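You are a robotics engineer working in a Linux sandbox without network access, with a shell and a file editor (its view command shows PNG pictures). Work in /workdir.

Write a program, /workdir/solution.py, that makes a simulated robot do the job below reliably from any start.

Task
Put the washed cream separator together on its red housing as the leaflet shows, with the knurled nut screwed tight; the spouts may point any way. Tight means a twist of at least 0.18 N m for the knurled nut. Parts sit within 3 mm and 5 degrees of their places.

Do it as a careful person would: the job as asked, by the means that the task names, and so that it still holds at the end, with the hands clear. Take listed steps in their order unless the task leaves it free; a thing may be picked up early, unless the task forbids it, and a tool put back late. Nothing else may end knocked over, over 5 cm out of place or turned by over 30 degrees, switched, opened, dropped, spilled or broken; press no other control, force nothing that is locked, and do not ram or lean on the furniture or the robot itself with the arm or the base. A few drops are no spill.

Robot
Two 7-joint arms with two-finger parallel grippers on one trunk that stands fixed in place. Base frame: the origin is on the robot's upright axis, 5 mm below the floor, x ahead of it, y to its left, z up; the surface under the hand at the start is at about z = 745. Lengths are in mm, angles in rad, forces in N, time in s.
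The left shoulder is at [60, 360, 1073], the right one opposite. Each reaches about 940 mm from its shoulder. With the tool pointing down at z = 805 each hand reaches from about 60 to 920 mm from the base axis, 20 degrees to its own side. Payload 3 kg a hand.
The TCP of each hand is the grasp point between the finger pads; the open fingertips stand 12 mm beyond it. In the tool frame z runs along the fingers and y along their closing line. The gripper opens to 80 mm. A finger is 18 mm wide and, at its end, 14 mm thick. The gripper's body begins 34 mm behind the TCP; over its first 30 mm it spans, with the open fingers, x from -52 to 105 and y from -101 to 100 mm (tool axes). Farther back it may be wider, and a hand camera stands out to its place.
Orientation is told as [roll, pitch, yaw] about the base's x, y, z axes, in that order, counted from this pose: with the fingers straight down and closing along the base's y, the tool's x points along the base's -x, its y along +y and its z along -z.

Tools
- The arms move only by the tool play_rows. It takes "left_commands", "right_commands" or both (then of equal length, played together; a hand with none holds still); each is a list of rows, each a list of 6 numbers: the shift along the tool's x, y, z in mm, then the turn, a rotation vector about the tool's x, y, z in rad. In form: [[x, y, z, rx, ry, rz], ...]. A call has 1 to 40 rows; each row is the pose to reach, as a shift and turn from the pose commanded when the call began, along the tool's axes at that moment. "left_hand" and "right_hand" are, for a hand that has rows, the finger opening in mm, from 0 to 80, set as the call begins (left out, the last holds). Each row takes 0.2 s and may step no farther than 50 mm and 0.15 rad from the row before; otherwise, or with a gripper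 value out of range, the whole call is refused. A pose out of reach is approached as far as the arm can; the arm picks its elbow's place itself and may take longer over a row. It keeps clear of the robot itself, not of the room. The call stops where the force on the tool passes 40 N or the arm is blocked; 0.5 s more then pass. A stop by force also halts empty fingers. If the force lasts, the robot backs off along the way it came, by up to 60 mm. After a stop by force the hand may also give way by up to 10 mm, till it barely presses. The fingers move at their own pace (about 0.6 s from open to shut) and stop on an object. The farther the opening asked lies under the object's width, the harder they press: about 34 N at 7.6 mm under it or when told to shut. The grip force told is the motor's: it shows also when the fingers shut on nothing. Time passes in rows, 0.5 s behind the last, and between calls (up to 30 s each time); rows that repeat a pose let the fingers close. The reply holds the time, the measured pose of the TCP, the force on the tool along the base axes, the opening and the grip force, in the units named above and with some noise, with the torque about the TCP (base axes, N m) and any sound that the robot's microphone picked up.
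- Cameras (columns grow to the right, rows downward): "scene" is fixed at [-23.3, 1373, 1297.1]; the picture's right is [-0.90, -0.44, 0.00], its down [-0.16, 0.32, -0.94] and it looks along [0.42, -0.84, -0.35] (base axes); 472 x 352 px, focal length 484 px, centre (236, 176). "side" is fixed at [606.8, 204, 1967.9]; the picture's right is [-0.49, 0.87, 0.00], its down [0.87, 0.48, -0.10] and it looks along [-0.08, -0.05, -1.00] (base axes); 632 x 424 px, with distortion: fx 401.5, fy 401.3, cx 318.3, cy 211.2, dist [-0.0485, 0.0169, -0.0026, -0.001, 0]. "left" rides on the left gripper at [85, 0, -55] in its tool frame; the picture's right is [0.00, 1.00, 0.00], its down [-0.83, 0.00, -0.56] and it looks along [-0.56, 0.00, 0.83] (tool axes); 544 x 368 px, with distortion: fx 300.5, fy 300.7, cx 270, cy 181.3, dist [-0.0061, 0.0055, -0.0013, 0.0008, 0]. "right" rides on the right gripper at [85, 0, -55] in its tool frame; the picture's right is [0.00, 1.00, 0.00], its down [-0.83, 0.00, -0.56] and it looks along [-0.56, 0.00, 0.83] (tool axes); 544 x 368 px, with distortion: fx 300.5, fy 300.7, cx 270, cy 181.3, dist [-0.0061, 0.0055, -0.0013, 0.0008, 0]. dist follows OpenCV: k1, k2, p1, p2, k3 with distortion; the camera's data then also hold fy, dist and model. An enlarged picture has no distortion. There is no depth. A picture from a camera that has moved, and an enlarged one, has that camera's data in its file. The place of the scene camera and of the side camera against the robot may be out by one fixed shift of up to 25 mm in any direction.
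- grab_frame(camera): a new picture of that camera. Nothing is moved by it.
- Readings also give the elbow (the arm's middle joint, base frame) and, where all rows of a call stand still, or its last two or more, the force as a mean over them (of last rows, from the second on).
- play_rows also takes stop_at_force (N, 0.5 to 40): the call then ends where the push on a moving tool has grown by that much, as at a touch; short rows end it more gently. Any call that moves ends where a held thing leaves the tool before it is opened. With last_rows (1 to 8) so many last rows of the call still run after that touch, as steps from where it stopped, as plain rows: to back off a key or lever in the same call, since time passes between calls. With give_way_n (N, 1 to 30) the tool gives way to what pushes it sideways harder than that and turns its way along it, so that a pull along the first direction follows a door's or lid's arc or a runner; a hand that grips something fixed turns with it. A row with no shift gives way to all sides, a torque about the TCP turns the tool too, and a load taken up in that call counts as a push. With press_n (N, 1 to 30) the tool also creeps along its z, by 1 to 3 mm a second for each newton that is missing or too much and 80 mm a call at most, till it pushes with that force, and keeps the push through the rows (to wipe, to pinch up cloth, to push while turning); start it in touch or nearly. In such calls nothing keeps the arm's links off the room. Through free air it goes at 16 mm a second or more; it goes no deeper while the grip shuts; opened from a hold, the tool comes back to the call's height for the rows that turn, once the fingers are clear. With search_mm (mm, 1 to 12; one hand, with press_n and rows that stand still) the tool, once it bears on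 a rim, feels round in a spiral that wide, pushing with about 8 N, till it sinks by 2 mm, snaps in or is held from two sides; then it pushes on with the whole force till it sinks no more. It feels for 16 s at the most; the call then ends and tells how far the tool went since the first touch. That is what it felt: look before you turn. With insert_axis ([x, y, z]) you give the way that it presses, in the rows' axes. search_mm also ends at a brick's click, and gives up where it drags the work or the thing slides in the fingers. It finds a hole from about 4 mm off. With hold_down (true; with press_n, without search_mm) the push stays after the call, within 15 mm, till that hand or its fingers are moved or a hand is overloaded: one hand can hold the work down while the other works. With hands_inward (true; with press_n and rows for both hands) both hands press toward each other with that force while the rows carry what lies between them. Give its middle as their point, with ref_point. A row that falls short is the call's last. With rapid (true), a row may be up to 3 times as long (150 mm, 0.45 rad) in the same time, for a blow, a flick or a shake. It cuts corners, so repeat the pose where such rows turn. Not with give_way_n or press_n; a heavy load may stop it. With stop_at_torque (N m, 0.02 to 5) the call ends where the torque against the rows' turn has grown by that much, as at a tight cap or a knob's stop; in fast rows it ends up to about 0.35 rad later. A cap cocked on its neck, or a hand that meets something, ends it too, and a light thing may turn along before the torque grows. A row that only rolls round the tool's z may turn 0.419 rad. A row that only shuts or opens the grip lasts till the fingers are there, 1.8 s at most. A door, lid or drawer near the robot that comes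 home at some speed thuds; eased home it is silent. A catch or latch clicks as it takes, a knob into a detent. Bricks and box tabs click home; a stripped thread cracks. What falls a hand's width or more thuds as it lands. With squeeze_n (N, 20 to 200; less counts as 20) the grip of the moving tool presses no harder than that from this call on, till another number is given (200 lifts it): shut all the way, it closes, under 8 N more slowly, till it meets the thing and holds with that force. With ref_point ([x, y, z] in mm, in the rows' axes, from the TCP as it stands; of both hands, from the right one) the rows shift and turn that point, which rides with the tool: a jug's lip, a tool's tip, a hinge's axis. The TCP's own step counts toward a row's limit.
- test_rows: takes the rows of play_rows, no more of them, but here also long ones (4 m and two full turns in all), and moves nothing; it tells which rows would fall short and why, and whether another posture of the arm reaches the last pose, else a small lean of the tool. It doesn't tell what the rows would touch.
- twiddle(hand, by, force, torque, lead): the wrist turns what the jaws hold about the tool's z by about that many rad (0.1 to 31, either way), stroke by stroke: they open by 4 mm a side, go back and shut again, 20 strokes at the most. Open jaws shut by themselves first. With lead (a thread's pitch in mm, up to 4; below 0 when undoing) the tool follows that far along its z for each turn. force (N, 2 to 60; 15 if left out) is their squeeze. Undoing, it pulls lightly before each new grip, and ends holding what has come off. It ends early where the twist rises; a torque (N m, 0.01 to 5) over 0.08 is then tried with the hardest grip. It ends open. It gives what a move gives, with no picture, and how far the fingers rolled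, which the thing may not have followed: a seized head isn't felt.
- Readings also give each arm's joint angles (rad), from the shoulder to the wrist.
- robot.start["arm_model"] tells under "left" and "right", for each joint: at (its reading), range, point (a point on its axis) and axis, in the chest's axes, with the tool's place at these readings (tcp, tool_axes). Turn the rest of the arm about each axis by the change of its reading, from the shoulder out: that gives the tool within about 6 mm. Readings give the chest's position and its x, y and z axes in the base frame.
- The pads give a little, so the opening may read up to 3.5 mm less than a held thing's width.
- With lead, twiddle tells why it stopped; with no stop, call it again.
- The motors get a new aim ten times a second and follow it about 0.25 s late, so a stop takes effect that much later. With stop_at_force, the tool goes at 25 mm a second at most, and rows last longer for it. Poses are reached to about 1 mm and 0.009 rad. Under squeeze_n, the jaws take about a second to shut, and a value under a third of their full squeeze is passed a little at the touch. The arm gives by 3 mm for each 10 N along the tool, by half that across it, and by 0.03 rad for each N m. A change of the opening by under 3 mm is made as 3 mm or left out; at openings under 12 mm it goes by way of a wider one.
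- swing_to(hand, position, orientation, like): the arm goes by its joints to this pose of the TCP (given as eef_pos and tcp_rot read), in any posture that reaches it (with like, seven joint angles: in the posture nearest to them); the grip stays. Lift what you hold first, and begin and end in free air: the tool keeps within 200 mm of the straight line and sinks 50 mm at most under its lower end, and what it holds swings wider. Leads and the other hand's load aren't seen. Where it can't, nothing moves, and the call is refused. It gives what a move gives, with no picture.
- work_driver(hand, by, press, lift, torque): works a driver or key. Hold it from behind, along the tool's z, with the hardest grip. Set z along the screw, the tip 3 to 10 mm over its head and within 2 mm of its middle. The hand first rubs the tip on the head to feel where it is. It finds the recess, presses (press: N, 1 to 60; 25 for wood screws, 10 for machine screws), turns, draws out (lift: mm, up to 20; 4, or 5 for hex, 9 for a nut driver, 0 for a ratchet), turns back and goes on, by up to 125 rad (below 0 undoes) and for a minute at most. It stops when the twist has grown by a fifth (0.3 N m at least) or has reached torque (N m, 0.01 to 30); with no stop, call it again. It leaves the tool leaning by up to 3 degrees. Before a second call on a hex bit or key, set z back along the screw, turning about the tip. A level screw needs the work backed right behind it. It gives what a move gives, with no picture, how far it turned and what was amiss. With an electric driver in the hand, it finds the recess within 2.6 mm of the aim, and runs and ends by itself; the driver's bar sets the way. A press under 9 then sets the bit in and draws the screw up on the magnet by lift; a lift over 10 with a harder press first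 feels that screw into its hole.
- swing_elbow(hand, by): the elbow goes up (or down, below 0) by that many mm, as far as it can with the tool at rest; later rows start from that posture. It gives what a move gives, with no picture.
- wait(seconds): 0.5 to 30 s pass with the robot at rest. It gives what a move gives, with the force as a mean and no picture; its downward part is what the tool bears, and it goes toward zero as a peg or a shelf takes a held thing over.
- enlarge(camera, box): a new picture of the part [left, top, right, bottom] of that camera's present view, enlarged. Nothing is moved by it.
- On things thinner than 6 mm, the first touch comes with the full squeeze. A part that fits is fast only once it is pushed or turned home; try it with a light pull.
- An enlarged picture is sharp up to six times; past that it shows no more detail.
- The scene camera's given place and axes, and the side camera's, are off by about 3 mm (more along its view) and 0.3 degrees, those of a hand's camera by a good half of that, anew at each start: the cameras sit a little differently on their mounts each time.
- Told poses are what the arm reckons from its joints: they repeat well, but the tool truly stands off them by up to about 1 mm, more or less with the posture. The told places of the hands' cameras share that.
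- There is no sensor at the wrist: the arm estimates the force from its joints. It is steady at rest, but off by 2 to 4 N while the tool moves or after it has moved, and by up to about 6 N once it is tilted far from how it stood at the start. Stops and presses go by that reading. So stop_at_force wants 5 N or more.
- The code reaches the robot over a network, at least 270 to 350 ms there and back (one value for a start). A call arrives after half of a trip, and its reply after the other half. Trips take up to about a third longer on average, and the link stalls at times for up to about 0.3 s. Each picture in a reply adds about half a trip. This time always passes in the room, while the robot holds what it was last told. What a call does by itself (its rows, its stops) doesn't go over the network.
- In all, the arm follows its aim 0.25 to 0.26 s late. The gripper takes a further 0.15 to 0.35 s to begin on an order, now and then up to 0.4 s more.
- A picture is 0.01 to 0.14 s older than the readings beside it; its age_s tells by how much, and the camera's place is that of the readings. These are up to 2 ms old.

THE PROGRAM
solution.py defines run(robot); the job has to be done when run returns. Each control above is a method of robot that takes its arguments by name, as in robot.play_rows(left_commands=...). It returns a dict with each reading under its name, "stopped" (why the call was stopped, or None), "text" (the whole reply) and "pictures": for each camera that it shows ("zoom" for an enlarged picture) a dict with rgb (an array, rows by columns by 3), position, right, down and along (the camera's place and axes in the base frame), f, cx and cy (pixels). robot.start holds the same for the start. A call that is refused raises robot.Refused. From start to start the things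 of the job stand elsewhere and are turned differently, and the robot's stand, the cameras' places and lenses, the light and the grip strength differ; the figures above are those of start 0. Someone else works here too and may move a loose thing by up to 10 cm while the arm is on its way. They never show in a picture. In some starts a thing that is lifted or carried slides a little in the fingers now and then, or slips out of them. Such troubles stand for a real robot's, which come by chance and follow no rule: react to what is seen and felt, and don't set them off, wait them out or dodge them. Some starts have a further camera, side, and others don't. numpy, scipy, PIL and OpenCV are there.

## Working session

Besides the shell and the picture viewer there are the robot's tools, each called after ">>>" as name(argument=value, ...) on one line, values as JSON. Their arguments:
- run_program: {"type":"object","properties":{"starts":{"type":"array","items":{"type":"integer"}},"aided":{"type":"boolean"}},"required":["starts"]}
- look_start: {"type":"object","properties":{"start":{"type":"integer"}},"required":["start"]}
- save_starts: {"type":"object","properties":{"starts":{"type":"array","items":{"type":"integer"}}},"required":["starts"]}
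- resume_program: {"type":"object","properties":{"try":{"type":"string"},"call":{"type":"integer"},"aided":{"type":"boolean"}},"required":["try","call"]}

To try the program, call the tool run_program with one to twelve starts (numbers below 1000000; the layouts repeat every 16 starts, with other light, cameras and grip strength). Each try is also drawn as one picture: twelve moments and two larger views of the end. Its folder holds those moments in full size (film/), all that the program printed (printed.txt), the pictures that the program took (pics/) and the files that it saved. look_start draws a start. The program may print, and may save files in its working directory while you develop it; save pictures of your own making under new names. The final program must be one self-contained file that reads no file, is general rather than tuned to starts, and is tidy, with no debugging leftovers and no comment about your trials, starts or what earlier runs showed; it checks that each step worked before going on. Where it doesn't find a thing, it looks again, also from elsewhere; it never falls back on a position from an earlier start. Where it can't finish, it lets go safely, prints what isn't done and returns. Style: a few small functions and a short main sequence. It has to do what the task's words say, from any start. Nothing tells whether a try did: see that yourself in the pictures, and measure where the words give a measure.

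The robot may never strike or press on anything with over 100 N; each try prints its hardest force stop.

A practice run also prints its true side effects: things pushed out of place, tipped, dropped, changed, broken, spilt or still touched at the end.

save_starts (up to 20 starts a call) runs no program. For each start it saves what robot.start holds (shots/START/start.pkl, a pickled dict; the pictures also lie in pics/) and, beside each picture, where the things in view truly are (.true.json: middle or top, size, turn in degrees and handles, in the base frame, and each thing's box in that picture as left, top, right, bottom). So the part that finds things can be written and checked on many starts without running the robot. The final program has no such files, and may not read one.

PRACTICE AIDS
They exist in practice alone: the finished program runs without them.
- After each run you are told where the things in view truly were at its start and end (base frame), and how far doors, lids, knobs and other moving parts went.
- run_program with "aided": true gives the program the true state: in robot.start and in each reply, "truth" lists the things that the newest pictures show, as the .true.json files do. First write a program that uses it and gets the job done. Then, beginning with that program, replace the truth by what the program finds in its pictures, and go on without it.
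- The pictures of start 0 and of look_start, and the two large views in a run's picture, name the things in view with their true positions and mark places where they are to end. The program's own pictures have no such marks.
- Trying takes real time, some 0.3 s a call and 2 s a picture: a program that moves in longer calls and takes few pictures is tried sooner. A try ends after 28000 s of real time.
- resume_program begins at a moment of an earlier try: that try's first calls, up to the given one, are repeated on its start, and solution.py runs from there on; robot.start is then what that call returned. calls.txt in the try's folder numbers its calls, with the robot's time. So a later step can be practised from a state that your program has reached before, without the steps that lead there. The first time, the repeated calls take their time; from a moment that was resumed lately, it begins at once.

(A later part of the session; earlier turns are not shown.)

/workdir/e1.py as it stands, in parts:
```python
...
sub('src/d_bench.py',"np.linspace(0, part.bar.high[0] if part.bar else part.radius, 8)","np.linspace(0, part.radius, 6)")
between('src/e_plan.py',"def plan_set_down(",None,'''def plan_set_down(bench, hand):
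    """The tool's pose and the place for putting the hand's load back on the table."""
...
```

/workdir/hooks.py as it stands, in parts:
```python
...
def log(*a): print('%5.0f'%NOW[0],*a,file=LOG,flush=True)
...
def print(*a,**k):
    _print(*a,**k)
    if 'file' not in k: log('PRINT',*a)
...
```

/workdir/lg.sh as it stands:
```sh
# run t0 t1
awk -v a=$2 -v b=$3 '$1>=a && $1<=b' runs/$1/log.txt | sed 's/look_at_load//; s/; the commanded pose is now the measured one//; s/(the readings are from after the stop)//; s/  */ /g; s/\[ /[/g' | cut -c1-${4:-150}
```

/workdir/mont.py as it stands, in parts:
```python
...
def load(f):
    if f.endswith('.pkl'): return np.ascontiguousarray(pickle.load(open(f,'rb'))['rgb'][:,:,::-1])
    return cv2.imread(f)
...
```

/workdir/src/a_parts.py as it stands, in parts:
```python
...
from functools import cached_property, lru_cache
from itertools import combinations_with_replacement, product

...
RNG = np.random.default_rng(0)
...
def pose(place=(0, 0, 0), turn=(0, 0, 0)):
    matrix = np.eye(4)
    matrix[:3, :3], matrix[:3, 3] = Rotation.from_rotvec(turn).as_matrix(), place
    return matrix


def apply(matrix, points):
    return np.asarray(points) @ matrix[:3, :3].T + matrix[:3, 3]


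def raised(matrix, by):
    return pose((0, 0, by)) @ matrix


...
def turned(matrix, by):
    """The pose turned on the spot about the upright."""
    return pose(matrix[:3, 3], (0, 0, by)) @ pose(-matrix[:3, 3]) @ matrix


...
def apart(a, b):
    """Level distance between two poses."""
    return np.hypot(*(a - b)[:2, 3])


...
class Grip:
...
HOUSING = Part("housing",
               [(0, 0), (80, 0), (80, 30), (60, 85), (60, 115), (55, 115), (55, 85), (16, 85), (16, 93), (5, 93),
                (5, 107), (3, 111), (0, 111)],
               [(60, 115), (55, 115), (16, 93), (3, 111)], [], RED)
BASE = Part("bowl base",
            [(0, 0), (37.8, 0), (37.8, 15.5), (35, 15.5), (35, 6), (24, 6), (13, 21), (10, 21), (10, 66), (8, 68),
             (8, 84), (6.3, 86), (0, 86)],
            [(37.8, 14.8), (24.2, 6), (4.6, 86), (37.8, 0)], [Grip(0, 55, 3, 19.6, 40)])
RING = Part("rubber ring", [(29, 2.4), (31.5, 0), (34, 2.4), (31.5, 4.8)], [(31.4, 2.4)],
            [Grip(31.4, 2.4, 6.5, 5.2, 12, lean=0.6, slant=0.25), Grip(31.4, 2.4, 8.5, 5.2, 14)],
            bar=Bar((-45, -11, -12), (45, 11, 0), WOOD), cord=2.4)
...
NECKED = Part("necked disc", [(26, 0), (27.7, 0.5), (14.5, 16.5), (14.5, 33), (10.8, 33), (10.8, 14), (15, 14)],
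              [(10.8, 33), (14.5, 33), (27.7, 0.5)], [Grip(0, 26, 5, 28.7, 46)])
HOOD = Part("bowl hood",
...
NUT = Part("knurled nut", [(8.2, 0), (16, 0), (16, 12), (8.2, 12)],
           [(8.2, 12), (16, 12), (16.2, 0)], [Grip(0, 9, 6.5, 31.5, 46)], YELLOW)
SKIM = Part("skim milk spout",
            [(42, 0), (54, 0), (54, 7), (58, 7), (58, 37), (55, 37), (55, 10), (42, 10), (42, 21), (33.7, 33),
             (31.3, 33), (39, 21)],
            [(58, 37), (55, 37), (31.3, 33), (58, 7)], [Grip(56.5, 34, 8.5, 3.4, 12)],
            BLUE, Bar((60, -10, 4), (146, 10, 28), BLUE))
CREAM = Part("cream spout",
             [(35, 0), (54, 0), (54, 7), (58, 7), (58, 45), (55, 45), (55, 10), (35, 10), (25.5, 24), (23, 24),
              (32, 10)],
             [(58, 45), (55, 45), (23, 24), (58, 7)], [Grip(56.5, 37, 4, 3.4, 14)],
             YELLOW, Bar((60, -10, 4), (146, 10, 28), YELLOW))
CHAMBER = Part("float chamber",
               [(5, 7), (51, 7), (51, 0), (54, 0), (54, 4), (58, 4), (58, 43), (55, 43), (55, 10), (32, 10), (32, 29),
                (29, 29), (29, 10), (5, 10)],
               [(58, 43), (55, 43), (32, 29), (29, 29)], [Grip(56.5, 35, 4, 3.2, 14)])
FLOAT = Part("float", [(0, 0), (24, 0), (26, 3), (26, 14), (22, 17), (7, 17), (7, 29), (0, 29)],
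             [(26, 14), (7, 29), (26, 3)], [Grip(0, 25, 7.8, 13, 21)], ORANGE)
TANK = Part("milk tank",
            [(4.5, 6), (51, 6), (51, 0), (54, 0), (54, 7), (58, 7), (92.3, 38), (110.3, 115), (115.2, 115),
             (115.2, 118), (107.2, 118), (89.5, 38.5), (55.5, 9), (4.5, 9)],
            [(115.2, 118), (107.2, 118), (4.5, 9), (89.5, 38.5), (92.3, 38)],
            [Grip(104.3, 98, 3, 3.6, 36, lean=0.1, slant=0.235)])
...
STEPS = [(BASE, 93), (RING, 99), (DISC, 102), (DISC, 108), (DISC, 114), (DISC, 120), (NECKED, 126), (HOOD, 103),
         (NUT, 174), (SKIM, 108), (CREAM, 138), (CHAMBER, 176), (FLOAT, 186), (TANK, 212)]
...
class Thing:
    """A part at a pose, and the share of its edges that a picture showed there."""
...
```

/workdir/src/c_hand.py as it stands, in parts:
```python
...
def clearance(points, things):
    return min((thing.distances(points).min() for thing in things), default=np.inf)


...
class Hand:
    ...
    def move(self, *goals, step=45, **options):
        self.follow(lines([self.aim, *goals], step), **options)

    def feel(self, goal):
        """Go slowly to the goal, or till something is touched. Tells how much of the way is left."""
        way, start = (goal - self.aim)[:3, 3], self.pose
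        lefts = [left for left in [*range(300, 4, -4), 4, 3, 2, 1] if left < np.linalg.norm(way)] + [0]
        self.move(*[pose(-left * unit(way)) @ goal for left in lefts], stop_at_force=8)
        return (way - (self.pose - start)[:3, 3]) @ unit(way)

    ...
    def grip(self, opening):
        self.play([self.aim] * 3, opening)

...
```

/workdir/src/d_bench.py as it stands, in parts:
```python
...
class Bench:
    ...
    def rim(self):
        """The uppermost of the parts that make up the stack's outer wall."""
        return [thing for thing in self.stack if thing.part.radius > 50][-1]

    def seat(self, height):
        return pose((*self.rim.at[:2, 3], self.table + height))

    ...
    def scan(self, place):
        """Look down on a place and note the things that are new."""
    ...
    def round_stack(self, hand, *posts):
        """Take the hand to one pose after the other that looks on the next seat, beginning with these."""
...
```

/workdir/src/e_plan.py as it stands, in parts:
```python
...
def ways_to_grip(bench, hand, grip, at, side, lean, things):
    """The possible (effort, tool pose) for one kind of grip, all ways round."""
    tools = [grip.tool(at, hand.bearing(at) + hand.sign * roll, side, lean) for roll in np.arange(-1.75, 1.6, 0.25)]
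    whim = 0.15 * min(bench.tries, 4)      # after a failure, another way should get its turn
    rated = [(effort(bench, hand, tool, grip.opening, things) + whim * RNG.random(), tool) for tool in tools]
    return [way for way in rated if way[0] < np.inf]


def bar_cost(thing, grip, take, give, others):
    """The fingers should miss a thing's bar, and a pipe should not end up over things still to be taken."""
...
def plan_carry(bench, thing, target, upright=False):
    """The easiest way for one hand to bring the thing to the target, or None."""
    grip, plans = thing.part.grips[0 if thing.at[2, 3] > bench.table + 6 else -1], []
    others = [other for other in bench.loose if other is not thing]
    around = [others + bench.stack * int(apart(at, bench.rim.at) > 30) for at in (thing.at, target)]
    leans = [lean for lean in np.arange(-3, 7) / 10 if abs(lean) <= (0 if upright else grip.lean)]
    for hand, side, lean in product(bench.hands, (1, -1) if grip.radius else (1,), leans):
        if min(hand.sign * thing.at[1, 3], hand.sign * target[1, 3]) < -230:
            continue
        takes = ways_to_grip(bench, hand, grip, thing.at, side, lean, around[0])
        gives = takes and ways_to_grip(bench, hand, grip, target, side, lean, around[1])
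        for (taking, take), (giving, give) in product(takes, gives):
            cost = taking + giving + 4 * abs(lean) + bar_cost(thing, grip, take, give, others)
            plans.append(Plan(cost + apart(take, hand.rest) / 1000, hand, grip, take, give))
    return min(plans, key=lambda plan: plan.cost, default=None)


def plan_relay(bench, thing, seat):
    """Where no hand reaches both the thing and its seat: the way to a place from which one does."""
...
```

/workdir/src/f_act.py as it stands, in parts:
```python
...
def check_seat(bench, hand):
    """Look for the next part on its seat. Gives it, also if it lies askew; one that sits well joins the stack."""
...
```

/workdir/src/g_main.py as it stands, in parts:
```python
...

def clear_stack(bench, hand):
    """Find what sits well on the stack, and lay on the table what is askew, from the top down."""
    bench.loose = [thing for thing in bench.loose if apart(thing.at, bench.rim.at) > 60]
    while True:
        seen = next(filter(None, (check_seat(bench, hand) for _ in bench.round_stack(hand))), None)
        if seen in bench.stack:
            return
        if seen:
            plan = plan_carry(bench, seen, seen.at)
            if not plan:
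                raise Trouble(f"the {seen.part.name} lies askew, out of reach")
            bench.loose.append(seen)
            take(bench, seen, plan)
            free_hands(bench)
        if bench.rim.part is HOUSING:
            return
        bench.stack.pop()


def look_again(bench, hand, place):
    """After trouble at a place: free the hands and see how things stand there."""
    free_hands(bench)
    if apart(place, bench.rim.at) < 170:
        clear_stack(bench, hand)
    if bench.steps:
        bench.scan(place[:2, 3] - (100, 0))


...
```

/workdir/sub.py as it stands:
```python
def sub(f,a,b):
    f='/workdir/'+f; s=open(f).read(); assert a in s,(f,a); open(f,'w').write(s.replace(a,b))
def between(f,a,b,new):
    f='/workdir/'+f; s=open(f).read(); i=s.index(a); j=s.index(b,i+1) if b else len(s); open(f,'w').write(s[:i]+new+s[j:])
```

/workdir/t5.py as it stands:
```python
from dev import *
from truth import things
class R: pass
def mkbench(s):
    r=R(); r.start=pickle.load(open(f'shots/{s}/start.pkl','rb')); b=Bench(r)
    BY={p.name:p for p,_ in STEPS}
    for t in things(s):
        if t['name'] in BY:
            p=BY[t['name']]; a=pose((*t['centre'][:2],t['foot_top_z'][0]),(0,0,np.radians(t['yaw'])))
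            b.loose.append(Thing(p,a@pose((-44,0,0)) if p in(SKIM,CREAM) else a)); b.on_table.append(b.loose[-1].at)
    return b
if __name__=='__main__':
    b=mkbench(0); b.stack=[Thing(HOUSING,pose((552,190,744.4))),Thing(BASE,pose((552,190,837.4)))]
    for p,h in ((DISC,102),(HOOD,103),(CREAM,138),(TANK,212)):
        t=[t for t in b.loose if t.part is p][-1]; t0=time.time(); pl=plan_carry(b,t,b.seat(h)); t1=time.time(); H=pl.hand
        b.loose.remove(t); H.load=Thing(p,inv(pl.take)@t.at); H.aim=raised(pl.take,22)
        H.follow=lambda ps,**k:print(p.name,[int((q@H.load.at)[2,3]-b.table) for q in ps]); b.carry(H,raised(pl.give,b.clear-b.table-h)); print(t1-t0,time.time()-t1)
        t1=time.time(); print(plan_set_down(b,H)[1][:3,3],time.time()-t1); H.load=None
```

```bash
cd /workdir && cat > e2.py <<'E'
from sub import *
sub('src/e_plan.py',"np.arange(-1.75, 1.6, 0.25)","np.arange(-3.25, 1.6, 0.25)")
sub('src/e_plan.py',"np.arange(-3, 7) / 10","np.arange(-6, 7) / 10")
sub('src/a_parts.py',"[Grip(0, 26, 5, 28.7, 46)]","[Grip(0, 27, 5.5, 28.7, 46, lean=0.6)]")
E
python e2.py; cat > t9.py <<'E'
from t5 import *
from multiprocessing import Pool
HS={}
def job(s):
    b=mkbench(s); z=min(t.at[2,3] for t in b.loose)
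    import re
    run=[r for r in sorted(glob.glob('runs/02[1-8]_start*')) if int(r.split('start')[1])%16==s][-1]
    l=[l for l in open(run+'/log.txt') if 'follow_rim' in l and 'housing' in l][0]
    hx=np.array(re.findall(r'\[([^\]]*)\]',l)[0].split(),float)
    l=[l for l in open(run+'/log.txt') if 'approach' in l and 'bowl base' in l][0]
    bx=np.array(re.findall(r'\[([^\]]*)\]',l)[0].split(),float)
    b0=[t for t in b.loose if t.part is BASE][0].at[:3,3]
    b.stack=[Thing(HOUSING,pose((*hx[:2],z)))]; out=[f'{s} shift {np.round(bx-b0)[:2]}']
    rng=np.random.default_rng(s)
    for p,h in STEPS:
        t=min((t for t in b.loose if t.part is p),key=lambda t:apart(t.at,b.rim.at)); at=t.at.copy(); bad=[];n=0
        for k in range(40):
            a=rng.uniform(0,6.28); t.at=pose((*(rng.uniform(50,100)*np.array((np.cos(a),np.sin(a)))),0))@at
            if clearance(apply(t.at,p.points),[o for o in b.loose+b.stack if o is not t])<15 or p is RING: continue
            n+=1
            try: plan_carry(b,t,b.seat(h),upright=p is NUT) or plan_relay(b,t,b.seat(h))
            except Trouble: bad.append(tuple(int(v) for v in t.at[:2,3]))
            if n>=4: break
        if bad: out.append(f'{p.name} {len(bad)}/{n} {bad}')
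        b.loose.remove(t); b.stack.append(Thing(p,turned(b.seat(h),-0.7)))
    return ' | '.join(out)+f' housing {hx[:2]}'
with Pool(8) as P:
    for r in P.map(job,range(16)): print(r)
E
nproc; time OMP_NUM_THREADS=1 python t9.py
```

```text
2
0 shift [0. 0.] housing [552.1 189. ]
1 shift [-1. -1.] | cone disc 1/4 [(256, -376)] | cone disc 1/4 [(252, -451)] | bowl hood 2/4 [(248, 324), (236, 429)] housing [469.5  15.3]
2 shift [-0.  0.] housing [676.1  95.1]
3 shift [0. 0.] housing [ 717.1 -114.4]
4 shift [-0. -0.] | cone disc 2/4 [(260, -378), (256, -449)] housing [531.6  24.3]
5 shift [-0.  0.] | cone disc 1/4 [(301, -341)] housing [570.7 -19.4]
6 shift [-0. -1.] | skim milk spout 1/4 [(932, -247)] housing [751.1 -13.6]
7 shift [0. 0.] housing [710.  -57.9]
8 shift [-1. -1.] housing [718.5 103.4]
9 shift [ 0. -0.] | necked disc 1/4 [(865, -29)] housing [690.9  -5.6]
10 shift [-0. -0.] housing [714.3 -59. ]
11 shift [ 0. -0.] | skim milk spout 2/4 [(895, -52), (915, -178)] housing [754.6  38.6]
12 shift [-0.  1.] | knurled nut 1/4 [(929, -276)] | skim milk spout 4/4 [(952, -188), (939, -159), (943, -177), (933, -264)] housing [746.1 -13.2]
13 shift [ 1. -1.] | cone disc 1/4 [(293, -294)] | cone disc 1/4 [(293, -439)] housing [531.7  -9.2]
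14 shift [0. 1.] housing [ 535.9 -159.9]
15 shift [0. 1.] | skim milk spout 2/4 [(929, -153), (930, -163)] housing [769.6  37.4]
real	4m29.357s
user	8m48.650s
sys	0m0.240s
```

```bash
cd /workdir && python - <<'E'
import glob,re,numpy as np
for f in sorted(glob.glob('runs/0[12]*/log.txt')):
    L=open(f).read().split('\n'); last=None;w=False
    for l in L:
        if ' PLAN ' in l:
            try: p=np.array(re.findall(r'\[([^\]]*)\]',l)[0].split(),float)[:2]
            except: continue
            n=l.split('PLAN')[1].split('[')[0].strip()
            if w: print(f[5:-8],last[0],last[1].round(),'->',p.round(),int(np.linalg.norm(p-last[1]))); w=False
            last=(n,p)
        if 'no longer where' in l and last: w=True
E
```

```text
018_start6 bowl base [573.  11.] -> [612.  27.] 41
020_start11 bowl base [560.  48.] -> [593. 126.] 84
020_start12 bowl base [602.  -1.] -> [548. -77.] 92
020_start14 bowl base [ 381. -202.] -> [ 375. -264.] 61
020_start8 cone disc [ 570. -366.] -> [ 608. -300.] 76
020_start9 bowl hood [618. 466.] -> [545. 403.] 96
021_start17 bowl base [305.   1.] -> [303. -68.] 69
021_start18 cone disc [ 502. -233.] -> [ 563. -231.] 60
021_start8 skim milk spout [784. -53.] -> [749. -95.] 54
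022_start23 bowl base [530. -70.] -> [509. -38.] 38
024_start31 cone disc [ 672. -310.] -> [ 708. -225.] 92
024_start33 bowl base [305.   1.] -> [307.  59.] 57
024_start34 bowl hood [477. 429.] -> [489. 356.] 74
024_start37 cone disc [ 365. -205.] -> [ 443. -238.] 84
028_start20 knurled nut [518.  34.] -> [518.  34.] 0
028_start20 knurled nut [518.  34.] -> [517.  34.] 0
028_start23 cone disc [ 629. -246.] -> [ 565. -261.] 66
028_start25 necked disc [795. -92.] -> [853. -58.] 66
028_start38 cone disc [ 706. -529.] -> [ 636. -516.] 71
028_start43 cone disc [ 609. -280.] -> [ 670. -280.] 60
```

```bash
cd /workdir && cat > e2.py <<'E'
from sub import *
sub('src/e_plan.py',"""    leans = [lean for lean in np.arange(-6, 7) / 10 if abs(lean) <= (0 if upright else grip.lean)]
""","""    slack = 0.1 * np.clip(bench.tries - 1, 0, 3) + 0.01     # a last resort for what lies out of the way
    leans = [lean for lean in np.arange(-6, 7) / 10 if abs(lean) <= (0 if upright else grip.lean + slack)]
""")
sub('src/e_plan.py',"""        for (taking, take), (giving, give) in product(takes, gives):
            cost = taking + giving + 4 * abs(lean) + bar_cost(thing, grip, take, give, others)
""","""        leaning = 4 * abs(lean) + 30 * max(0, abs(lean) - grip.lean)
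        for (taking, take), (giving, give) in product(takes, gives):
            cost = taking + giving + leaning + bar_cost(thing, grip, take, give, others)
""")
sub('src/a_parts.py',"import combinations_with_replacement","import combinations, combinations_with_replacement")
sub('src/g_main.py',"""        seen = next(filter(None, (check_seat(bench, hand) for _ in bench.round_stack(hand))), None)
""","""        seen = inspect_seat(bench, hand)
""")
sub('src/g_main.py','''def clear_stack(''','''def inspect_seat(bench, hand):
    """Look for the next part from several sides. Gives it if it sits well, or if two pictures agree on how it lies."""
    sights = []
    for _ in bench.round_stack(hand):
        sights.append(check_seat(bench, hand))
        if sights[-1] in bench.stack:
            return sights[-1]
    return next((b for a, b in combinations(filter(None, sights), 2) if apart(a.at, b.at) < 3), None)


def clear_stack(''')
sub('src/g_main.py',"bench.scan(place[:2, 3] - (100, 0))","bench.scan((max(place[0, 3] - 100, 250), place[1, 3]))")
E
python e2.py
cat > stress.py <<'E'
# stress: let parts go askew, once each
_lower=lower_on_seat; DONE=set()
def lower_on_seat(bench,hand,give,height):
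    part=hand.load.part
    _lower(bench,hand,give,height)
    if part in (SKIM,CREAM,CHAMBER,FLOAT,TANK) and part not in DONE:
        DONE.add(part); a=RNG.uniform(0,6.28); up={FLOAT:22,SKIM:9}.get(part,9); d={FLOAT:9}.get(part,4.5)
        log('ASKEW',part.name)
        hand.move(raised(hand.aim,up),step=5); hand.feel(pose((d*np.cos(a),d*np.sin(a),0))@hand.aim)
E
sh mk.sh hooks.py stress.py; python t5.py
```

```text
cone disc [21, 25, 41, 41, 41, 41, 41, 22, 21, 21, 21, 26, 43, 78, 112, 147, 181, 198, 198, 198, 201, 201, 202, 198]
0.33441781997680664 0.09057950973510742
[ 452.  -292.   744.4] 0.14588642120361328
bowl hood [22, 22, 22, 22, 35, 51, 51, 51, 65, 65, 65, 65, 65, 65, 82, 115, 148, 182, 199, 199, 199, 202, 202, 202, 198]
0.2619352340698242 0.07977628707885742
[401.5 590.5 744.4] 0.12084507942199707
cream spout [21, 21, 26, 34, 40, 53, 59, 59, 72, 98, 124, 136, 136, 153, 184, 200, 201, 201, 201, 202, 202, 202, 202, 198]
2.198071002960205 0.0667107105255127
[ 452.  -292.   744.4] 0.11946845054626465
milk tank [22, 22, 22, 22, 21, 24, 25, 41, 73, 89, 102, 130, 157, 185, 198, 199, 199, 199, 199, 201, 202, 202, 201, 199]
0.2305912971496582 0.07346248626708984
[348.  665.  744.4] 0.0340116024017334
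```

>>> run_program(starts=[20,25,34,43])

```text
start 20: the program ran to its end; ended at 1378 s after 783 calls; force stops 0; side effects: none; picture: runs/029_start20/film.png
truly, at the start (base frame, mm): bowl base middle [306.0, 76.0, 793.0], turned -177.0 degrees; rubber ring middle [604.0, 181.0, 764.0], turned -86.0 degrees; cone disc middle [430.0, -114.0, 759.0], turned 138.0 degrees; cone disc middle [332.0, -140.0, 759.0], turned 21.0 degrees; cone disc middle [375.0, -241.0, 759.0], turned -114.0 degrees; cone disc middle [316.0, -384.0, 759.0], turned 146.0 degrees; necked disc middle [435.0, 160.0, 766.0], turned -99.0 degrees; bowl hood middle [477.0, 539.0, 781.0], turned -139.0 degrees; skim milk spout middle [651.0, -149.0, 768.0], turned 1.0 degrees; cream spout middle [544.0, -447.0, 772.0], turned -98.0 degrees; float chamber middle [455.0, 269.0, 771.0], turned -101.0 degrees; float middle [345.0, 365.0, 764.0], turned -91.0 degrees; milk tank middle [714.0, 408.0, 809.0], turned -32.0 degrees; knurled nut middle [419.0, 96.0, 756.0], turned -180.0 degrees; ring rest middle [604.0, 181.0, 756.0], turned 4.0 degrees
truly, at the end (base frame, mm): bowl base middle [532.0, 25.0, 886.0], turned -1.0 degrees; rubber ring middle [532.0, 24.0, 851.0], turned 15.0 degrees; cone disc middle [532.0, 24.0, 861.0], turned -54.0 degrees; cone disc middle [531.0, 24.0, 867.0], turned -176.0 degrees; cone disc middle [531.0, 24.0, 873.0], turned 69.0 degrees; cone disc middle [531.0, 25.0, 879.0], turned -19.0 degrees; necked disc middle [532.0, 25.0, 892.0], turned 104.0 degrees; bowl hood middle [532.0, 24.0, 884.0], turned -38.0 degrees; skim milk spout middle [573.0, 39.0, 876.0], turned 19.0 degrees; cream spout middle [532.0, -20.0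, 910.0], turned -89.0 degrees; float chamber middle [532.0, 24.0, 947.0], turned -173.0 degrees; float middle [534.0, 26.0, 950.0], turned -130.0 degrees; milk tank middle [532.0, 24.0, 1021.0], turned -86.0 degrees; knurled nut middle [532.0, 25.0, 921.0], turned -74.0 degrees
rubber ring: it does not show on its seat
cone disc: stopped in row 11 (right hand): the held thing left the tool; the commanded pose is now the measured one
skim milk spout: it does not show on its seat
cream spout: stopped in row 19 (right hand): the held thing left the tool; the commanded pose is now the measured one
cream spout: it does not show on its seat
float chamber: it does not show on its seat
milk tank: it does not show on its seat
The separator is put together.

start 25: the program ran to its end; ended at 1810 s after 994 calls; force stops 5, the hardest at 345 N; side effects: none; picture: runs/029_start25/film.png
truly, at the start (base frame, mm): bowl base middle [540.0, 42.0, 790.0], turned 59.0 degrees; rubber ring middle [822.0, 66.0, 761.0], turned -80.0 degrees; cone disc middle [559.0, -182.0, 757.0], turned 167.0 degrees; cone disc middle [586.0, -90.0, 757.0], turned -20.0 degrees; cone disc middle [459.0, -241.0, 757.0], turned -38.0 degrees; cone disc middle [466.0, -492.0, 757.0], turned 57.0 degrees; necked disc middle [793.0, -91.0, 764.0], turned -58.0 degrees; bowl hood middle [615.0, 463.0, 778.0], turned -161.0 degrees; skim milk spout middle [742.0, -252.0, 766.0], turned -97.0 degrees; cream spout middle [625.0, -346.0, 770.0], turned 83.0 degrees; float chamber middle [584.0, 177.0, 769.0], turned -93.0 degrees; float middle [557.0, 305.0, 762.0], turned 80.0 degrees; milk tank middle [821.0, 413.0, 806.0], turned 6.0 degrees; knurled nut middle [529.0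, -324.0, 753.0], turned 19.0 degrees; leaflet middle [955.0, -357.0, 880.0], turned -90.0 degrees
truly, at the end (base frame, mm): bowl base middle [690.0, -5.0, 883.0], turned -46.0 degrees; rubber ring middle [691.0, -4.0, 848.0], turned 134.0 degrees; cone disc middle [691.0, -5.0, 865.0], turned 69.0 degrees; cone disc middle [691.0, -4.0, 859.0], turned -139.0 degrees; cone disc middle [691.0, -5.0, 871.0], turned -134.0 degrees; necked disc middle [690.0, -5.0, 890.0], turned 114.0 degrees; bowl hood middle [691.0, -4.0, 882.0], turned 49.0 degrees; skim milk spout middle [662.0, 28.0, 874.0], turned 131.0 degrees; cream spout middle [733.0, 4.0, 908.0], turned 12.0 degrees; float chamber middle [690.0, -5.0, 945.0], turned -104.0 degrees; float middle [690.0, -3.0, 948.0], turned -15.0 degrees; milk tank middle [691.0, -5.0, 1018.0], turned -39.0 degrees; knurled nut middle [690.0, -5.0, 919.0], turned -65.0 degrees
cream spout: stopped in row 5 (right hand): the force on the tool passed its limit at 40 N (the readings are from after the stop); the commanded pose is now the measured one
cream spout: stopped in row 1 (right hand): the force on the tool passed its limit at 345 N (the readings are from after the stop); the commanded pose is now the measured one
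cream spout: the right hand fell short
float chamber: it does not show on its seat
float: stopped in row 10 (left hand): the force on the tool passed its limit at 48 N (the readings are from after the stop); the commanded pose is now the measured one
float: stopped in row 11 (left hand): the force on the tool passed its limit at 42 N (the readings are from after the stop); the commanded pose is now the measured one
float: stopped in row 8 (left hand): the force on the tool passed its limit at 57 N (the readings are from after the stop); the commanded pose is now the measured one
milk tank: it does not show on its seat
The separator is put together.

start 34: the program ran to its end; ended at 1363 s after 744 calls; force stops 0; side effects: none; picture: runs/029_start34/film.png
truly, at the start (base frame, mm): bowl base middle [503.0, 69.0, 785.0], turned -79.0 degrees; rubber ring middle [869.0, 189.0, 756.0], turned -71.0 degrees; cone disc middle [541.0, -50.0, 752.0], turned 166.0 degrees; cone disc middle [588.0, -463.0, 752.0], turned -43.0 degrees; cone disc middle [502.0, -234.0, 752.0], turned 172.0 degrees; cone disc middle [555.0, -322.0, 752.0], turned -77.0 degrees; necked disc middle [620.0, -160.0, 759.0], turned -143.0 degrees; bowl hood middle [476.0, 429.0, 774.0], turned -35.0 degrees; skim milk spout middle [795.0, -111.0, 761.0], turned -63.0 degrees; cream spout middle [735.0, -373.0, 765.0], turned -102.0 degrees; float chamber middle [596.0, 266.0, 764.0], turned -111.0 degrees; float middle [433.0, 189.0, 757.0], turned -23.0 degrees; milk tank middle [809.0, 481.0, 801.0], turned -82.0 degrees; knurled nut middle [656.0, -33.0, 748.0], turned 35.0 degrees; ring rest middle [869.0, 189.0, 748.0], turned 19.0 degrees
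truly, at the end (base frame, mm): bowl base middle [676.0, 95.0, 878.0], turned -174.0 degrees; rubber ring middle [676.0, 95.0, 843.0], turned 131.0 degrees; cone disc middle [676.0, 95.0, 854.0], turned 67.0 degrees; cone disc middle [677.0, 95.0, 872.0], turned -100.0 degrees; cone disc middle [677.0, 95.0, 860.0], turned 88.0 degrees; cone disc middle [676.0, 95.0, 866.0], turned -150.0 degrees; necked disc middle [677.0, 95.0, 885.0], turned 127.0 degrees; bowl hood middle [676.0, 96.0, 877.0], turned -173.0 degrees; skim milk spout middle [719.0, 88.0, 869.0], turned -9.0 degrees; cream spout middle [720.0, 92.0, 903.0], turned -4.0 degrees; float chamber middle [677.0, 95.0, 940.0], turned -127.0 degrees; float middle [678.0, 97.0, 943.0], turned 3.0 degrees; milk tank middle [678.0, 96.0, 1013.0], turned -112.0 degrees; knurled nut middle [676.0, 95.0, 914.0], turned -93.0 degrees
skim milk spout: it does not show on its seat
cream spout: it does not show on its seat
float chamber: it does not show on its seat
milk tank: it does not show on its seat
The separator is put together.

start 43: the program ran to its end; ended at 1419 s after 811 calls; force stops 0; side effects: none; picture: runs/029_start43/film.png
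truly, at the start (base frame, mm): bowl base middle [558.0, 50.0, 784.0], turned -82.0 degrees; rubber ring middle [848.0, 176.0, 755.0], turned -115.0 degrees; cone disc middle [585.0, -102.0, 750.0], turned -119.0 degrees; cone disc middle [590.0, -188.0, 750.0], turned -81.0 degrees; cone disc middle [607.0, -281.0, 750.0], turned 92.0 degrees; cone disc middle [639.0, -441.0, 750.0], turned -100.0 degrees; necked disc middle [687.0, -112.0, 757.0], turned -138.0 degrees; bowl hood middle [589.0, 475.0, 772.0], turned -44.0 degrees; skim milk spout middle [843.0, -171.0, 759.0], turned -92.0 degrees; cream spout middle [813.0, -426.0, 763.0], turned 166.0 degrees; float chamber middle [670.0, 230.0, 762.0], turned -41.0 degrees; float middle [531.0, 224.0, 755.0], turned -145.0 degrees; milk tank middle [815.0, 500.0, 800.0], turned 155.0 degrees; knurled nut middle [715.0, -229.0, 747.0], turned -133.0 degrees; ring rest middle [848.0, 176.0, 747.0], turned -25.0 degrees
truly, at the end (base frame, mm): bowl base middle [754.0, 38.0, 877.0], turned 73.0 degrees; rubber ring middle [755.0, 38.0, 842.0], turned 8.0 degrees; cone disc middle [755.0, 39.0, 852.0], turned 23.0 degrees; cone disc middle [754.0, 38.0, 858.0], turned 89.0 degrees; cone disc middle [754.0, 38.0, 864.0], turned -106.0 degrees; cone disc middle [754.0, 38.0, 870.0], turned 85.0 degrees; necked disc middle [755.0, 38.0, 883.0], turned 13.0 degrees; bowl hood middle [755.0, 38.0, 875.0], turned 69.0 degrees; skim milk spout middle [795.0, 21.0, 867.0], turned -24.0 degrees; cream spout middle [714.0, 22.0, 901.0], turned -158.0 degrees; float chamber middle [755.0, 38.0, 938.0], turned -48.0 degrees; float middle [757.0, 40.0, 941.0], turned -150.0 degrees; milk tank middle [756.0, 38.0, 1012.0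], turned 104.0 degrees; knurled nut middle [754.0, 38.0, 912.0], turned 72.0 degrees
cone disc: stopped in row 8 (left hand): the held thing left the tool; the commanded pose is now the measured one
knurled nut: stopped in row 9 (right hand): the held thing left the tool; the commanded pose is now the measured one
skim milk spout: it does not show on its seat
cream spout: it does not show on its seat
skim milk spout: stopped in row 6 (left hand): the held thing left the tool; the commanded pose is now the measured one
float chamber: it does not show on its seat
The separator is put together.
```

```bash
cd /workdir && t=$(grep "ASKEW cream" runs/029_start25/log.txt | head -1 | awk '{print $1}'); grep -n "TROUBLE\|ASKEW\|PLAN cream\|PLAN float \[\|PLAN skim" runs/029_start25/log.txt | sed 's/; the commanded pose is now the measured one//; s/(the readings are from after the stop)//; s/  */ /g; s/\[ /[/g' | cut -c1-260
```

```text
153: 593 PLAN skim milk spout [747.5 -209.2] ('right', 'cost 0.43', 'rolls -0.33 -0.08', 'lean 0.00')
167: 640 ASKEW skim milk spout
171: 648 PLAN cream spout [619.2 -390.5] ('right', 'cost 0.40', 'rolls -0.67 0.57', 'lean 0.00')
180: 683 TROUBLE right stopped in row 5 (right hand): the force on the tool passed its limit at 40 N [690.6 49.7 933.5] goal [690.4 51.2 930.1] [-2.9 -5.6 2.5] 4.0 [0.5 0.8 0.2 1.2 -0.1 1.1 0.6]
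206: 725 PLAN skim milk spout [691.4 0.8] ('left', 'cost 0.56', 'rolls 0.44 -0.32', 'lean 0.12')
215: 767 PLAN skim milk spout [618.7 463.7] ('left', 'cost 0.24', 'rolls -0.15 0.08', 'lean 0.00')
231: 822 PLAN cream spout [463. -367.7] ('right', 'cost 0.09', 'rolls -0.37 0.08', 'lean 0.00')
246: 874 ASKEW cream spout
248: 878 TROUBLE right stopped in row 1 (right hand): the force on the tool passed its limit at 345 N [661.9 60.3 1023.5] goal [664. 48.4 937. ] [-4.3 -0.4 11.5] 10.8 [0.5 0.6 0.1 1.3 -0.1 1.1 0.1]
250: 878 TROUBLE right the right hand fell short [674. -19.4 991.8] goal [673.9 -15.7 1015.1] [0.7 -1.5 -0.1] 80.0 [0.4 0.6 0.1 1.5 -0.1 1.1 0. ]
261: 890 PLAN cream spout [690.4 -7.3] ('right', 'cost 0.69', 'rolls 0.08 0.33', 'lean 0.11')
277: 939 PLAN skim milk spout [690.3 -10.3] ('left', 'cost 0.62', 'rolls -0.18 -0.18', 'lean 0.11')
286: 984 PLAN skim milk spout [618.7 463.7] ('left', 'cost 0.24', 'rolls -0.15 0.08', 'lean 0.00')
302: 1036 PLAN cream spout [463. -367.7] ('right', 'cost 0.09', 'rolls -0.37 0.08', 'lean 0.00')
334: 1130 ASKEW float chamber
367: 1207 PLAN cream spout [688.6 -5.5] ('right', 'cost 0.48', 'rolls -0.18 0.07', 'lean 0.10')
385: 1267 PLAN skim milk spout [685.8 -5.3] ('right', 'cost 0.50', 'rolls 0.08 0.08', 'lean 0.11')
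395: 1314 PLAN skim milk spout [499.2 -100.8] ('right', 'cost 0.22', 'rolls 0.14 -0.08', 'lean 0.00')
412: 1364 PLAN cream spout [498.1 -409.3] ('right', 'cost 0.12', 'rolls -0.12 0.08', 'lean 0.00')
444: 1459 PLAN float [556.7 304.2] ('left', 'cost 0.20', 'rolls 0.00 0.00', 'lean 0.00')
449: 1484 TROUBLE left stopped in row 10 (left hand): the force on the tool passed its limit at 48 N [612.1 173.7 799.3] goal [677.5 28.5 1022.4] [1.8 1.9 -2.4] 12.7 [0.2 0.5 0.1 2.1 -0.1 0.4 -0. ]
455: 1504 PLAN float [556.7 304.2] ('left', 'cost 0.28', 'rolls -0.25 0.00', 'lean 0.00')
459: 1518 TROUBLE left stopped in row 11 (left hand): the force on the tool passed its limit at 42 N [618. 165.7 832.6] goal [688.1 5.9 1022.4] [-6.3 7.5 -1. ] 13.0 [0.2 0.5 0.1 2.1 -0. 0.5 -0.2]
465: 1538 PLAN float [556.7 304.2] ('left', 'cost 0.46', 'rolls 0.50 -0.25', 'lean 0.00')
469: 1558 TROUBLE left stopped in row 8 (left hand): the force on the tool passed its limit at 57 N [600.6 209.9 797.7] goal [668.4 50.3 1022.7] [-4. 3.8 -1.8] 13.0 [0.1 0.5 0.2 2.2 -0.1 0.4 0.3]
475: 1577 PLAN float [556.7 304.2] ('left', 'cost 0.52', 'rolls 0.75 0.25', 'lean 0.00')
483: 1613 ASKEW float
502: 1666 ASKEW milk tank
```

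```bash
cd /workdir && sh lg.sh 029_start25 630 726 130 | cut -c1-125; echo ...;  sh lg.sh 029_start25 860 892 130; echo ...; sh lg.sh 029_start25 1120 1207 130 | grep -v "feel\|fold"
```

```text
 630 feel left 0.7 [0.3 0.2 0.1] [0.4 -1.5 -1.2]
 630 v79 <line_up skim milk spout [691.6 -5.1 865.5] tilt 0.3 d [0. -0.2 -0.1] q 0.99 op 3.4
 630 v79 follow_rim<line_up housing [691.1 -5. 746.9] tilt 0.0 d [0. 0.4 0. ] q 0.92 op 3.4
 638 feel left -1.1 [0.2 0.6 -1. ] [0.6 -3.1 -0.9]
 638 v80 <enter_rim skim milk spout [691.2 -4.4 858.8] tilt 0.2 d [-0. 0.1 0.2] q 0.99 op 3.4
 638 ENTER skim milk spout True 1.1
 640 feel left 0.9 [0.6 0.5 -0.2] [0. -1.8 -0.7]
 640 v81 <lower_on_seat skim milk spout [691.4 -4.4 857. ] tilt 0.2 d [0.1 -0. -0. ] q 1.00 op 3.4
 640 ASKEW skim milk spout
 644 feel left 0.7 [-0.1 -0.3 -0.3] [-1.2 -0.4 0.4]
 648 v82 check_seat<bring skim milk spout [691.4 -4.9 855.2] tilt 0.3 d [0.4 0.1 0.3] q 0.99 op 12.4
 648 SEAT skim milk spout True cpu 45
 648 PLAN cream spout [619.2 -390.5] ('right', 'cost 0.40', 'rolls -0.67 0.57', 'lean 0.00')
 652 v83 approach<take cream spout [619.8 -389.8 747. ] tilt 0.0 d [0.6 0.7 0.8] q 0.98 op 12.4
 659 feel left 0.1 [0. -0.2 0.5] [0.4 -2.6 -0.6]
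 662 v84 <take cream spout [619.6 -389.1 768.7] tilt 0.3 d [-0. 0.3 -0.3] q 0.95 op 3.7
 671 v85 <line_up cream spout [691.1 -5.6 946.3] tilt 0.2 d [-0.1 0. -0.2] q 0.98 op 3.7
 671 v85 follow_rim<line_up skim milk spout [691.4 -5.1 854.9] tilt 0.0 d [-0.1 -0.2 0. ] q 0.95 op 3.7
 677 feel left 0.5 [0.9 -0. 0.7] [0.5 -1.4 -2.4]
 677 v86 <line_up cream spout [692.4 -5.2 895.8] tilt 0.1 d [0. -0. 0.2] q 0.94 op 3.7
 677 v86 follow_rim<line_up skim milk spout [691.5 -5.3 854.9] tilt 0.0 d [0.2 -0.2 0. ] q 0.90 op 3.7
 683 TROUBLE right stopped in row 5 (right hand): the force on the tool passed its limit at 40 N [690.6 49.7 933.5] goal [690
 683 PRINT cream spout: stopped in row 5 (right hand): the force on the tool passed its limit at 40 N 
 683 v87 <free_hand cream spout [690. -9.5 894.2] tilt 3.0 d [-1.4 -1.4 1. ] q 0.99 op 4.0
 694 v88 <set_down cream spout [466.7 -365.6 760.2] tilt 3.0 d [0.7 1.5 -2.2] q 0.99 op 3.7
 697 feel left -0.1 [-0.4 -0.2 0. ] [1.9 -3.7 -0.6]
 706 v89 check_seat<inspect_seat cream spout [692.8 -5.1 880.5] tilt 1.2 d [1.2 0.2 -4.5] q 0.16 op 79.7
 706 v89 check_seat<inspect_seat cream spout [691.2 1.6 851.7] tilt 6.9 d [-0.3 6.9 -39.2] q 0.99 op 79.7
 706 v89 check_seat<inspect_seat cream spout [691.2 1.6 851.7] tilt 6.9 d [-0.3 6.9 -45.3] q 0.99 op 79.7
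 706 SEAT None False cpu 49
 709 v90 check_seat<inspect_seat cream spout [693. -5.2 883. ] tilt 1.4 d [1.5 0.1 -1.9] q 0.15 op 79.7
 709 v90 check_seat<inspect_seat cream spout [691.4 1.6 851.7] tilt 6.5 d [-0.1 6.9 -39.2] q 0.98 op 79.7
 709 v90 check_seat<inspect_seat cream spout [691.5 1.8 851.6] tilt 6.6 d [0. 7.1 -45.3] q 0.98 op 79.7
 709 SEAT None False cpu 50
 714 v91 check_seat<inspect_seat cream spout [692.6 -6.8 879.5] tilt 0.3 d [1. -1.5 -5.5] q 0.18 op 79.7
 714 v91 check_seat<inspect_seat cream spout [691.3 1.6 851.7] tilt 6.8 d [-0.2 6.9 -39.2] q 0.92 op 79.7
 714 v91 check_seat<inspect_seat cream spout [691.2 1.6 851.8] tilt 6.9 d [-0.3 6.9 -45.2] q 0.92 op 79.7
 714 SEAT None False cpu 51
 718 v92 check_seat<inspect_seat skim milk spout [691.4 0.9 859.5] tilt 6.9 d [0.3 6.3 4.6] q 0.98 op 79.7
 718 v92 check_seat<inspect_seat skim milk spout [691.3 0.8 859.5] tilt 6.9 d [0.2 6.2 -1.4] q 0.98 op 79.7
 718 SEAT skim milk spout False cpu 52
 721 v93 check_seat<inspect_seat skim milk spout [691.3 0.6 859.7] tilt 6.6 d [0.2 6. 4.8] q 0.97 op 79.7
 721 v93 check_seat<inspect_seat skim milk spout [691.4 0.8 859.6] tilt 6.8 d [0.2 6.2 -1.3] q 0.98 op 79.7
 721 SEAT skim milk spout False cpu 52
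 725 v94 check_seat<inspect_seat skim milk spout [691.3 0.5 859.4] tilt 6.8 d [0.1 6. 4.5] q 0.99 op 79.7
 725 v94 check_seat<inspect_seat skim milk spout [691.2 0.6 859.6] tilt 6.9 d [0.1 6. -1.4] q 0.99 op 79.7
 725 SEAT skim milk spout False cpu 52
 725 PLAN skim milk spout [691.4 0.8] ('left', 'cost 0.56', 'rolls 0.44 -0.32', 'lean 0.12')
...
 865 feel left -0.0 [0. 0.2 -0.9] [0.3 -0.8 -0.4]
 865 v109 <line_up cream spout [691.4 -6. 895.8] tilt 0.1 d [-0. -0.1 0.4] q 0.93 op 3.7
 865 v109 follow_rim<line_up skim milk spout [691.3 -5.9 855.1] tilt 0.0 d [0.3 -0.1 0. ] q 0.89 op 3.7
 872 feel left -0.1 [-0.1 0.4 -1.1] [-0.8 -3.2 -0.4]
 872 v110 <enter_rim cream spout [691.6 -6. 889. ] tilt 0.2 d [0.1 -0.1 -0.2] q 0.95 op 3.7
 872 ENTER cream spout True 0.4
 874 feel left -0.2 [-0.1 -0.2 -1.6] [-0.4 -2.6 0.5]
 874 v111 <lower_on_seat cream spout [691.5 -5.6 886.5] tilt 0.1 d [-0. 0.1 -0. ] q 0.97 op 3.7
 874 ASKEW cream spout
 878 feel left 0.9 [0. -0.2 -1.2] [-1.2 -0.6 -0.3]
 878 TROUBLE right stopped in row 1 (right hand): the force on the tool passed its limit at 345 N [661.9 60.3 1023.5] goal [664. 4
 878 PRINT cream spout: stopped in row 1 (right hand): the force on the tool passed its limit at 345 N 
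 878 TROUBLE right the right hand fell short [674. -19.4 991.8] goal [673.9 -15.7 1015.1] [0.7 -1.5 -0.1] 80.0 [0.4 0.6 0.1 1.5 -0
 878 PRINT cream spout: the right hand fell short
 883 v112 check_seat<inspect_seat cream spout [690.3 -7.5 889. ] tilt 6.2 d [-1. -1.6 3.9] q 0.98 op 80.0
 883 v112 check_seat<inspect_seat cream spout [690.2 -7.6 889. ] tilt 6.2 d [-1.1 -1.7 -2. ] q 0.98 op 80.0
 883 SEAT cream spout False cpu 61
 886 v113 check_seat<inspect_seat cream spout [690.5 -7.3 889.1] tilt 6.3 d [-0.8 -1.4 4. ] q 0.98 op 80.0
 886 v113 check_seat<inspect_seat cream spout [690.4 -7.3 889. ] tilt 6.3 d [-0.9 -1.4 -2. ] q 0.98 op 80.0
 886 SEAT cream spout False cpu 62
 890 v114 check_seat<inspect_seat cream spout [690.6 -7.8 889.1] tilt 5.9 d [-0.7 -1.8 4. ] q 0.97 op 80.0
 890 v114 check_seat<inspect_seat cream spout [690.6 -7.8 889.1] tilt 6.1 d [-0.8 -1.9 -1.9] q 0.97 op 80.0
 890 SEAT cream spout False cpu 62
 890 PLAN cream spout [690.4 -7.3] ('right', 'cost 0.69', 'rolls 0.08 0.33', 'lean 0.11')
...
 1123 v143 <line_up float chamber [691.6 -4.5 933. ] tilt 0.0 d [-0. 0.1 -0. ] q 0.93 op 3.7
 1123 v143 follow_rim<line_up cream spout [691.8 -4.8 885.2] tilt 0.0 d [0.2 -0. 0. ] q 0.97 op 3.7
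 1128 v144 <enter_rim float chamber [692.3 -5.5 927.3] tilt 0.2 d [0.2 -0.1 -0.1] q 0.97 op 3.7
 1128 ENTER float chamber True 0.4
 1130 v145 <lower_on_seat float chamber [691.7 -4.4 924.7] tilt 0.1 d [-0.1 0.1 0. ] q 0.98 op 3.7
 1130 ASKEW float chamber
 1139 v146 check_seat<bring float chamber [688. -1.6 927.1] tilt 6.1 d [-3.7 3.2 3.9] q 0.95 op 13.6
 1139 v146 check_seat<bring float chamber [688. -1.6 927.1] tilt 6.1 d [-3.7 3.2 -2.1] q 0.96 op 13.6
 1139 SEAT float chamber False cpu 78
 1139 PRINT float chamber: it does not show on its seat
 1141 v147 check_seat<inspect_seat float chamber [688.3 -1.5 927.1] tilt 6.2 d [-3.5 3.3 3.9] q 0.88 op 79.7
 1141 v147 check_seat<inspect_seat float chamber [688.2 -1.4 927.1] tilt 6.2 d [-3.6 3.4 -2.1] q 0.88 op 79.7
 1141 SEAT float chamber False cpu 80
 1146 v148 check_seat<inspect_seat float chamber [688.4 -1.5 926.7] tilt 6.0 d [-3.4 3.3 3.5] q 0.93 op 79.7
 1146 v148 check_seat<inspect_seat float chamber [688.5 -1.5 926.7] tilt 6.0 d [-3.3 3.2 -2.5] q 0.93 op 79.7
 1146 SEAT float chamber False cpu 80
 1150 v149 check_seat<inspect_seat float chamber [688.3 -1.3 927.2] tilt 6.2 d [-3.5 3.5 4. ] q 0.90 op 79.7
 1150 v149 check_seat<inspect_seat float chamber [688.3 -1.3 927.2] tilt 6.2 d [-3.5 3.5 -2. ] q 0.90 op 79.7
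 1150 SEAT float chamber False cpu 81
 1150 PLAN float chamber [688.5 -1.5] ('right', 'cost 0.49', 'rolls -0.08 0.17', 'lean 0.10')
 1160 v150 approach<take float chamber [688.6 -1.7 927.3] tilt 6.0 d [0.2 -0.1 0.5] q 0.96 op 13.6
 1175 v151 <take float chamber [687.7 -3.1 949.8] tilt 6.9 d [-0.6 -1.3 0.8] q 0.95 op 3.7
 1175 v152 <free_hand float chamber [687.8 -3. 949.6] tilt 6.9 d [0.1 0.1 -0.1] q 0.97 op 3.7
 1183 v153 <set_down float chamber [459.5 -241.9 769.9] tilt 0.3 d [-0.1 -0.2 -0.1] q 0.98 op 3.7
 1200 v154 check_seat<inspect_seat cream spout [688.6 -5.6 888.6] tilt 5.9 d [-2.4 -0.5 3.4] q 0.91 op 79.7
 1200 v154 check_seat<inspect_seat cream spout [688.5 -5.6 888.8] tilt 6.0 d [-2.5 -0.5 -2.4] q 0.91 op 79.7
 1200 SEAT cream spout False cpu 84
 1203 v155 check_seat<inspect_seat cream spout [688.6 -5.5 888.9] tilt 6.0 d [-2.4 -0.3 3.7] q 0.97 op 79.7
 1203 v155 check_seat<inspect_seat cream spout [688.6 -5.5 888.9] tilt 6.0 d [-2.4 -0.3 -2.3] q 0.97 op 79.7
 1203 SEAT cream spout False cpu 84
 1207 v156 check_seat<inspect_seat cream spout [688.3 -5.6 888.9] tilt 5.9 d [-2.7 -0.4 3.7] q 0.94 op 79.7
 1207 v156 check_seat<inspect_seat cream spout [688.3 -5.6 888.9] tilt 5.9 d [-2.7 -0.4 -2.3] q 0.94 op 79.7
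 1207 SEAT cream spout False cpu 85
 1207 PLAN cream spout [688.6 -5.5] ('right', 'cost 0.48', 'rolls -0.18 0.07', 'lean 0.10')
```

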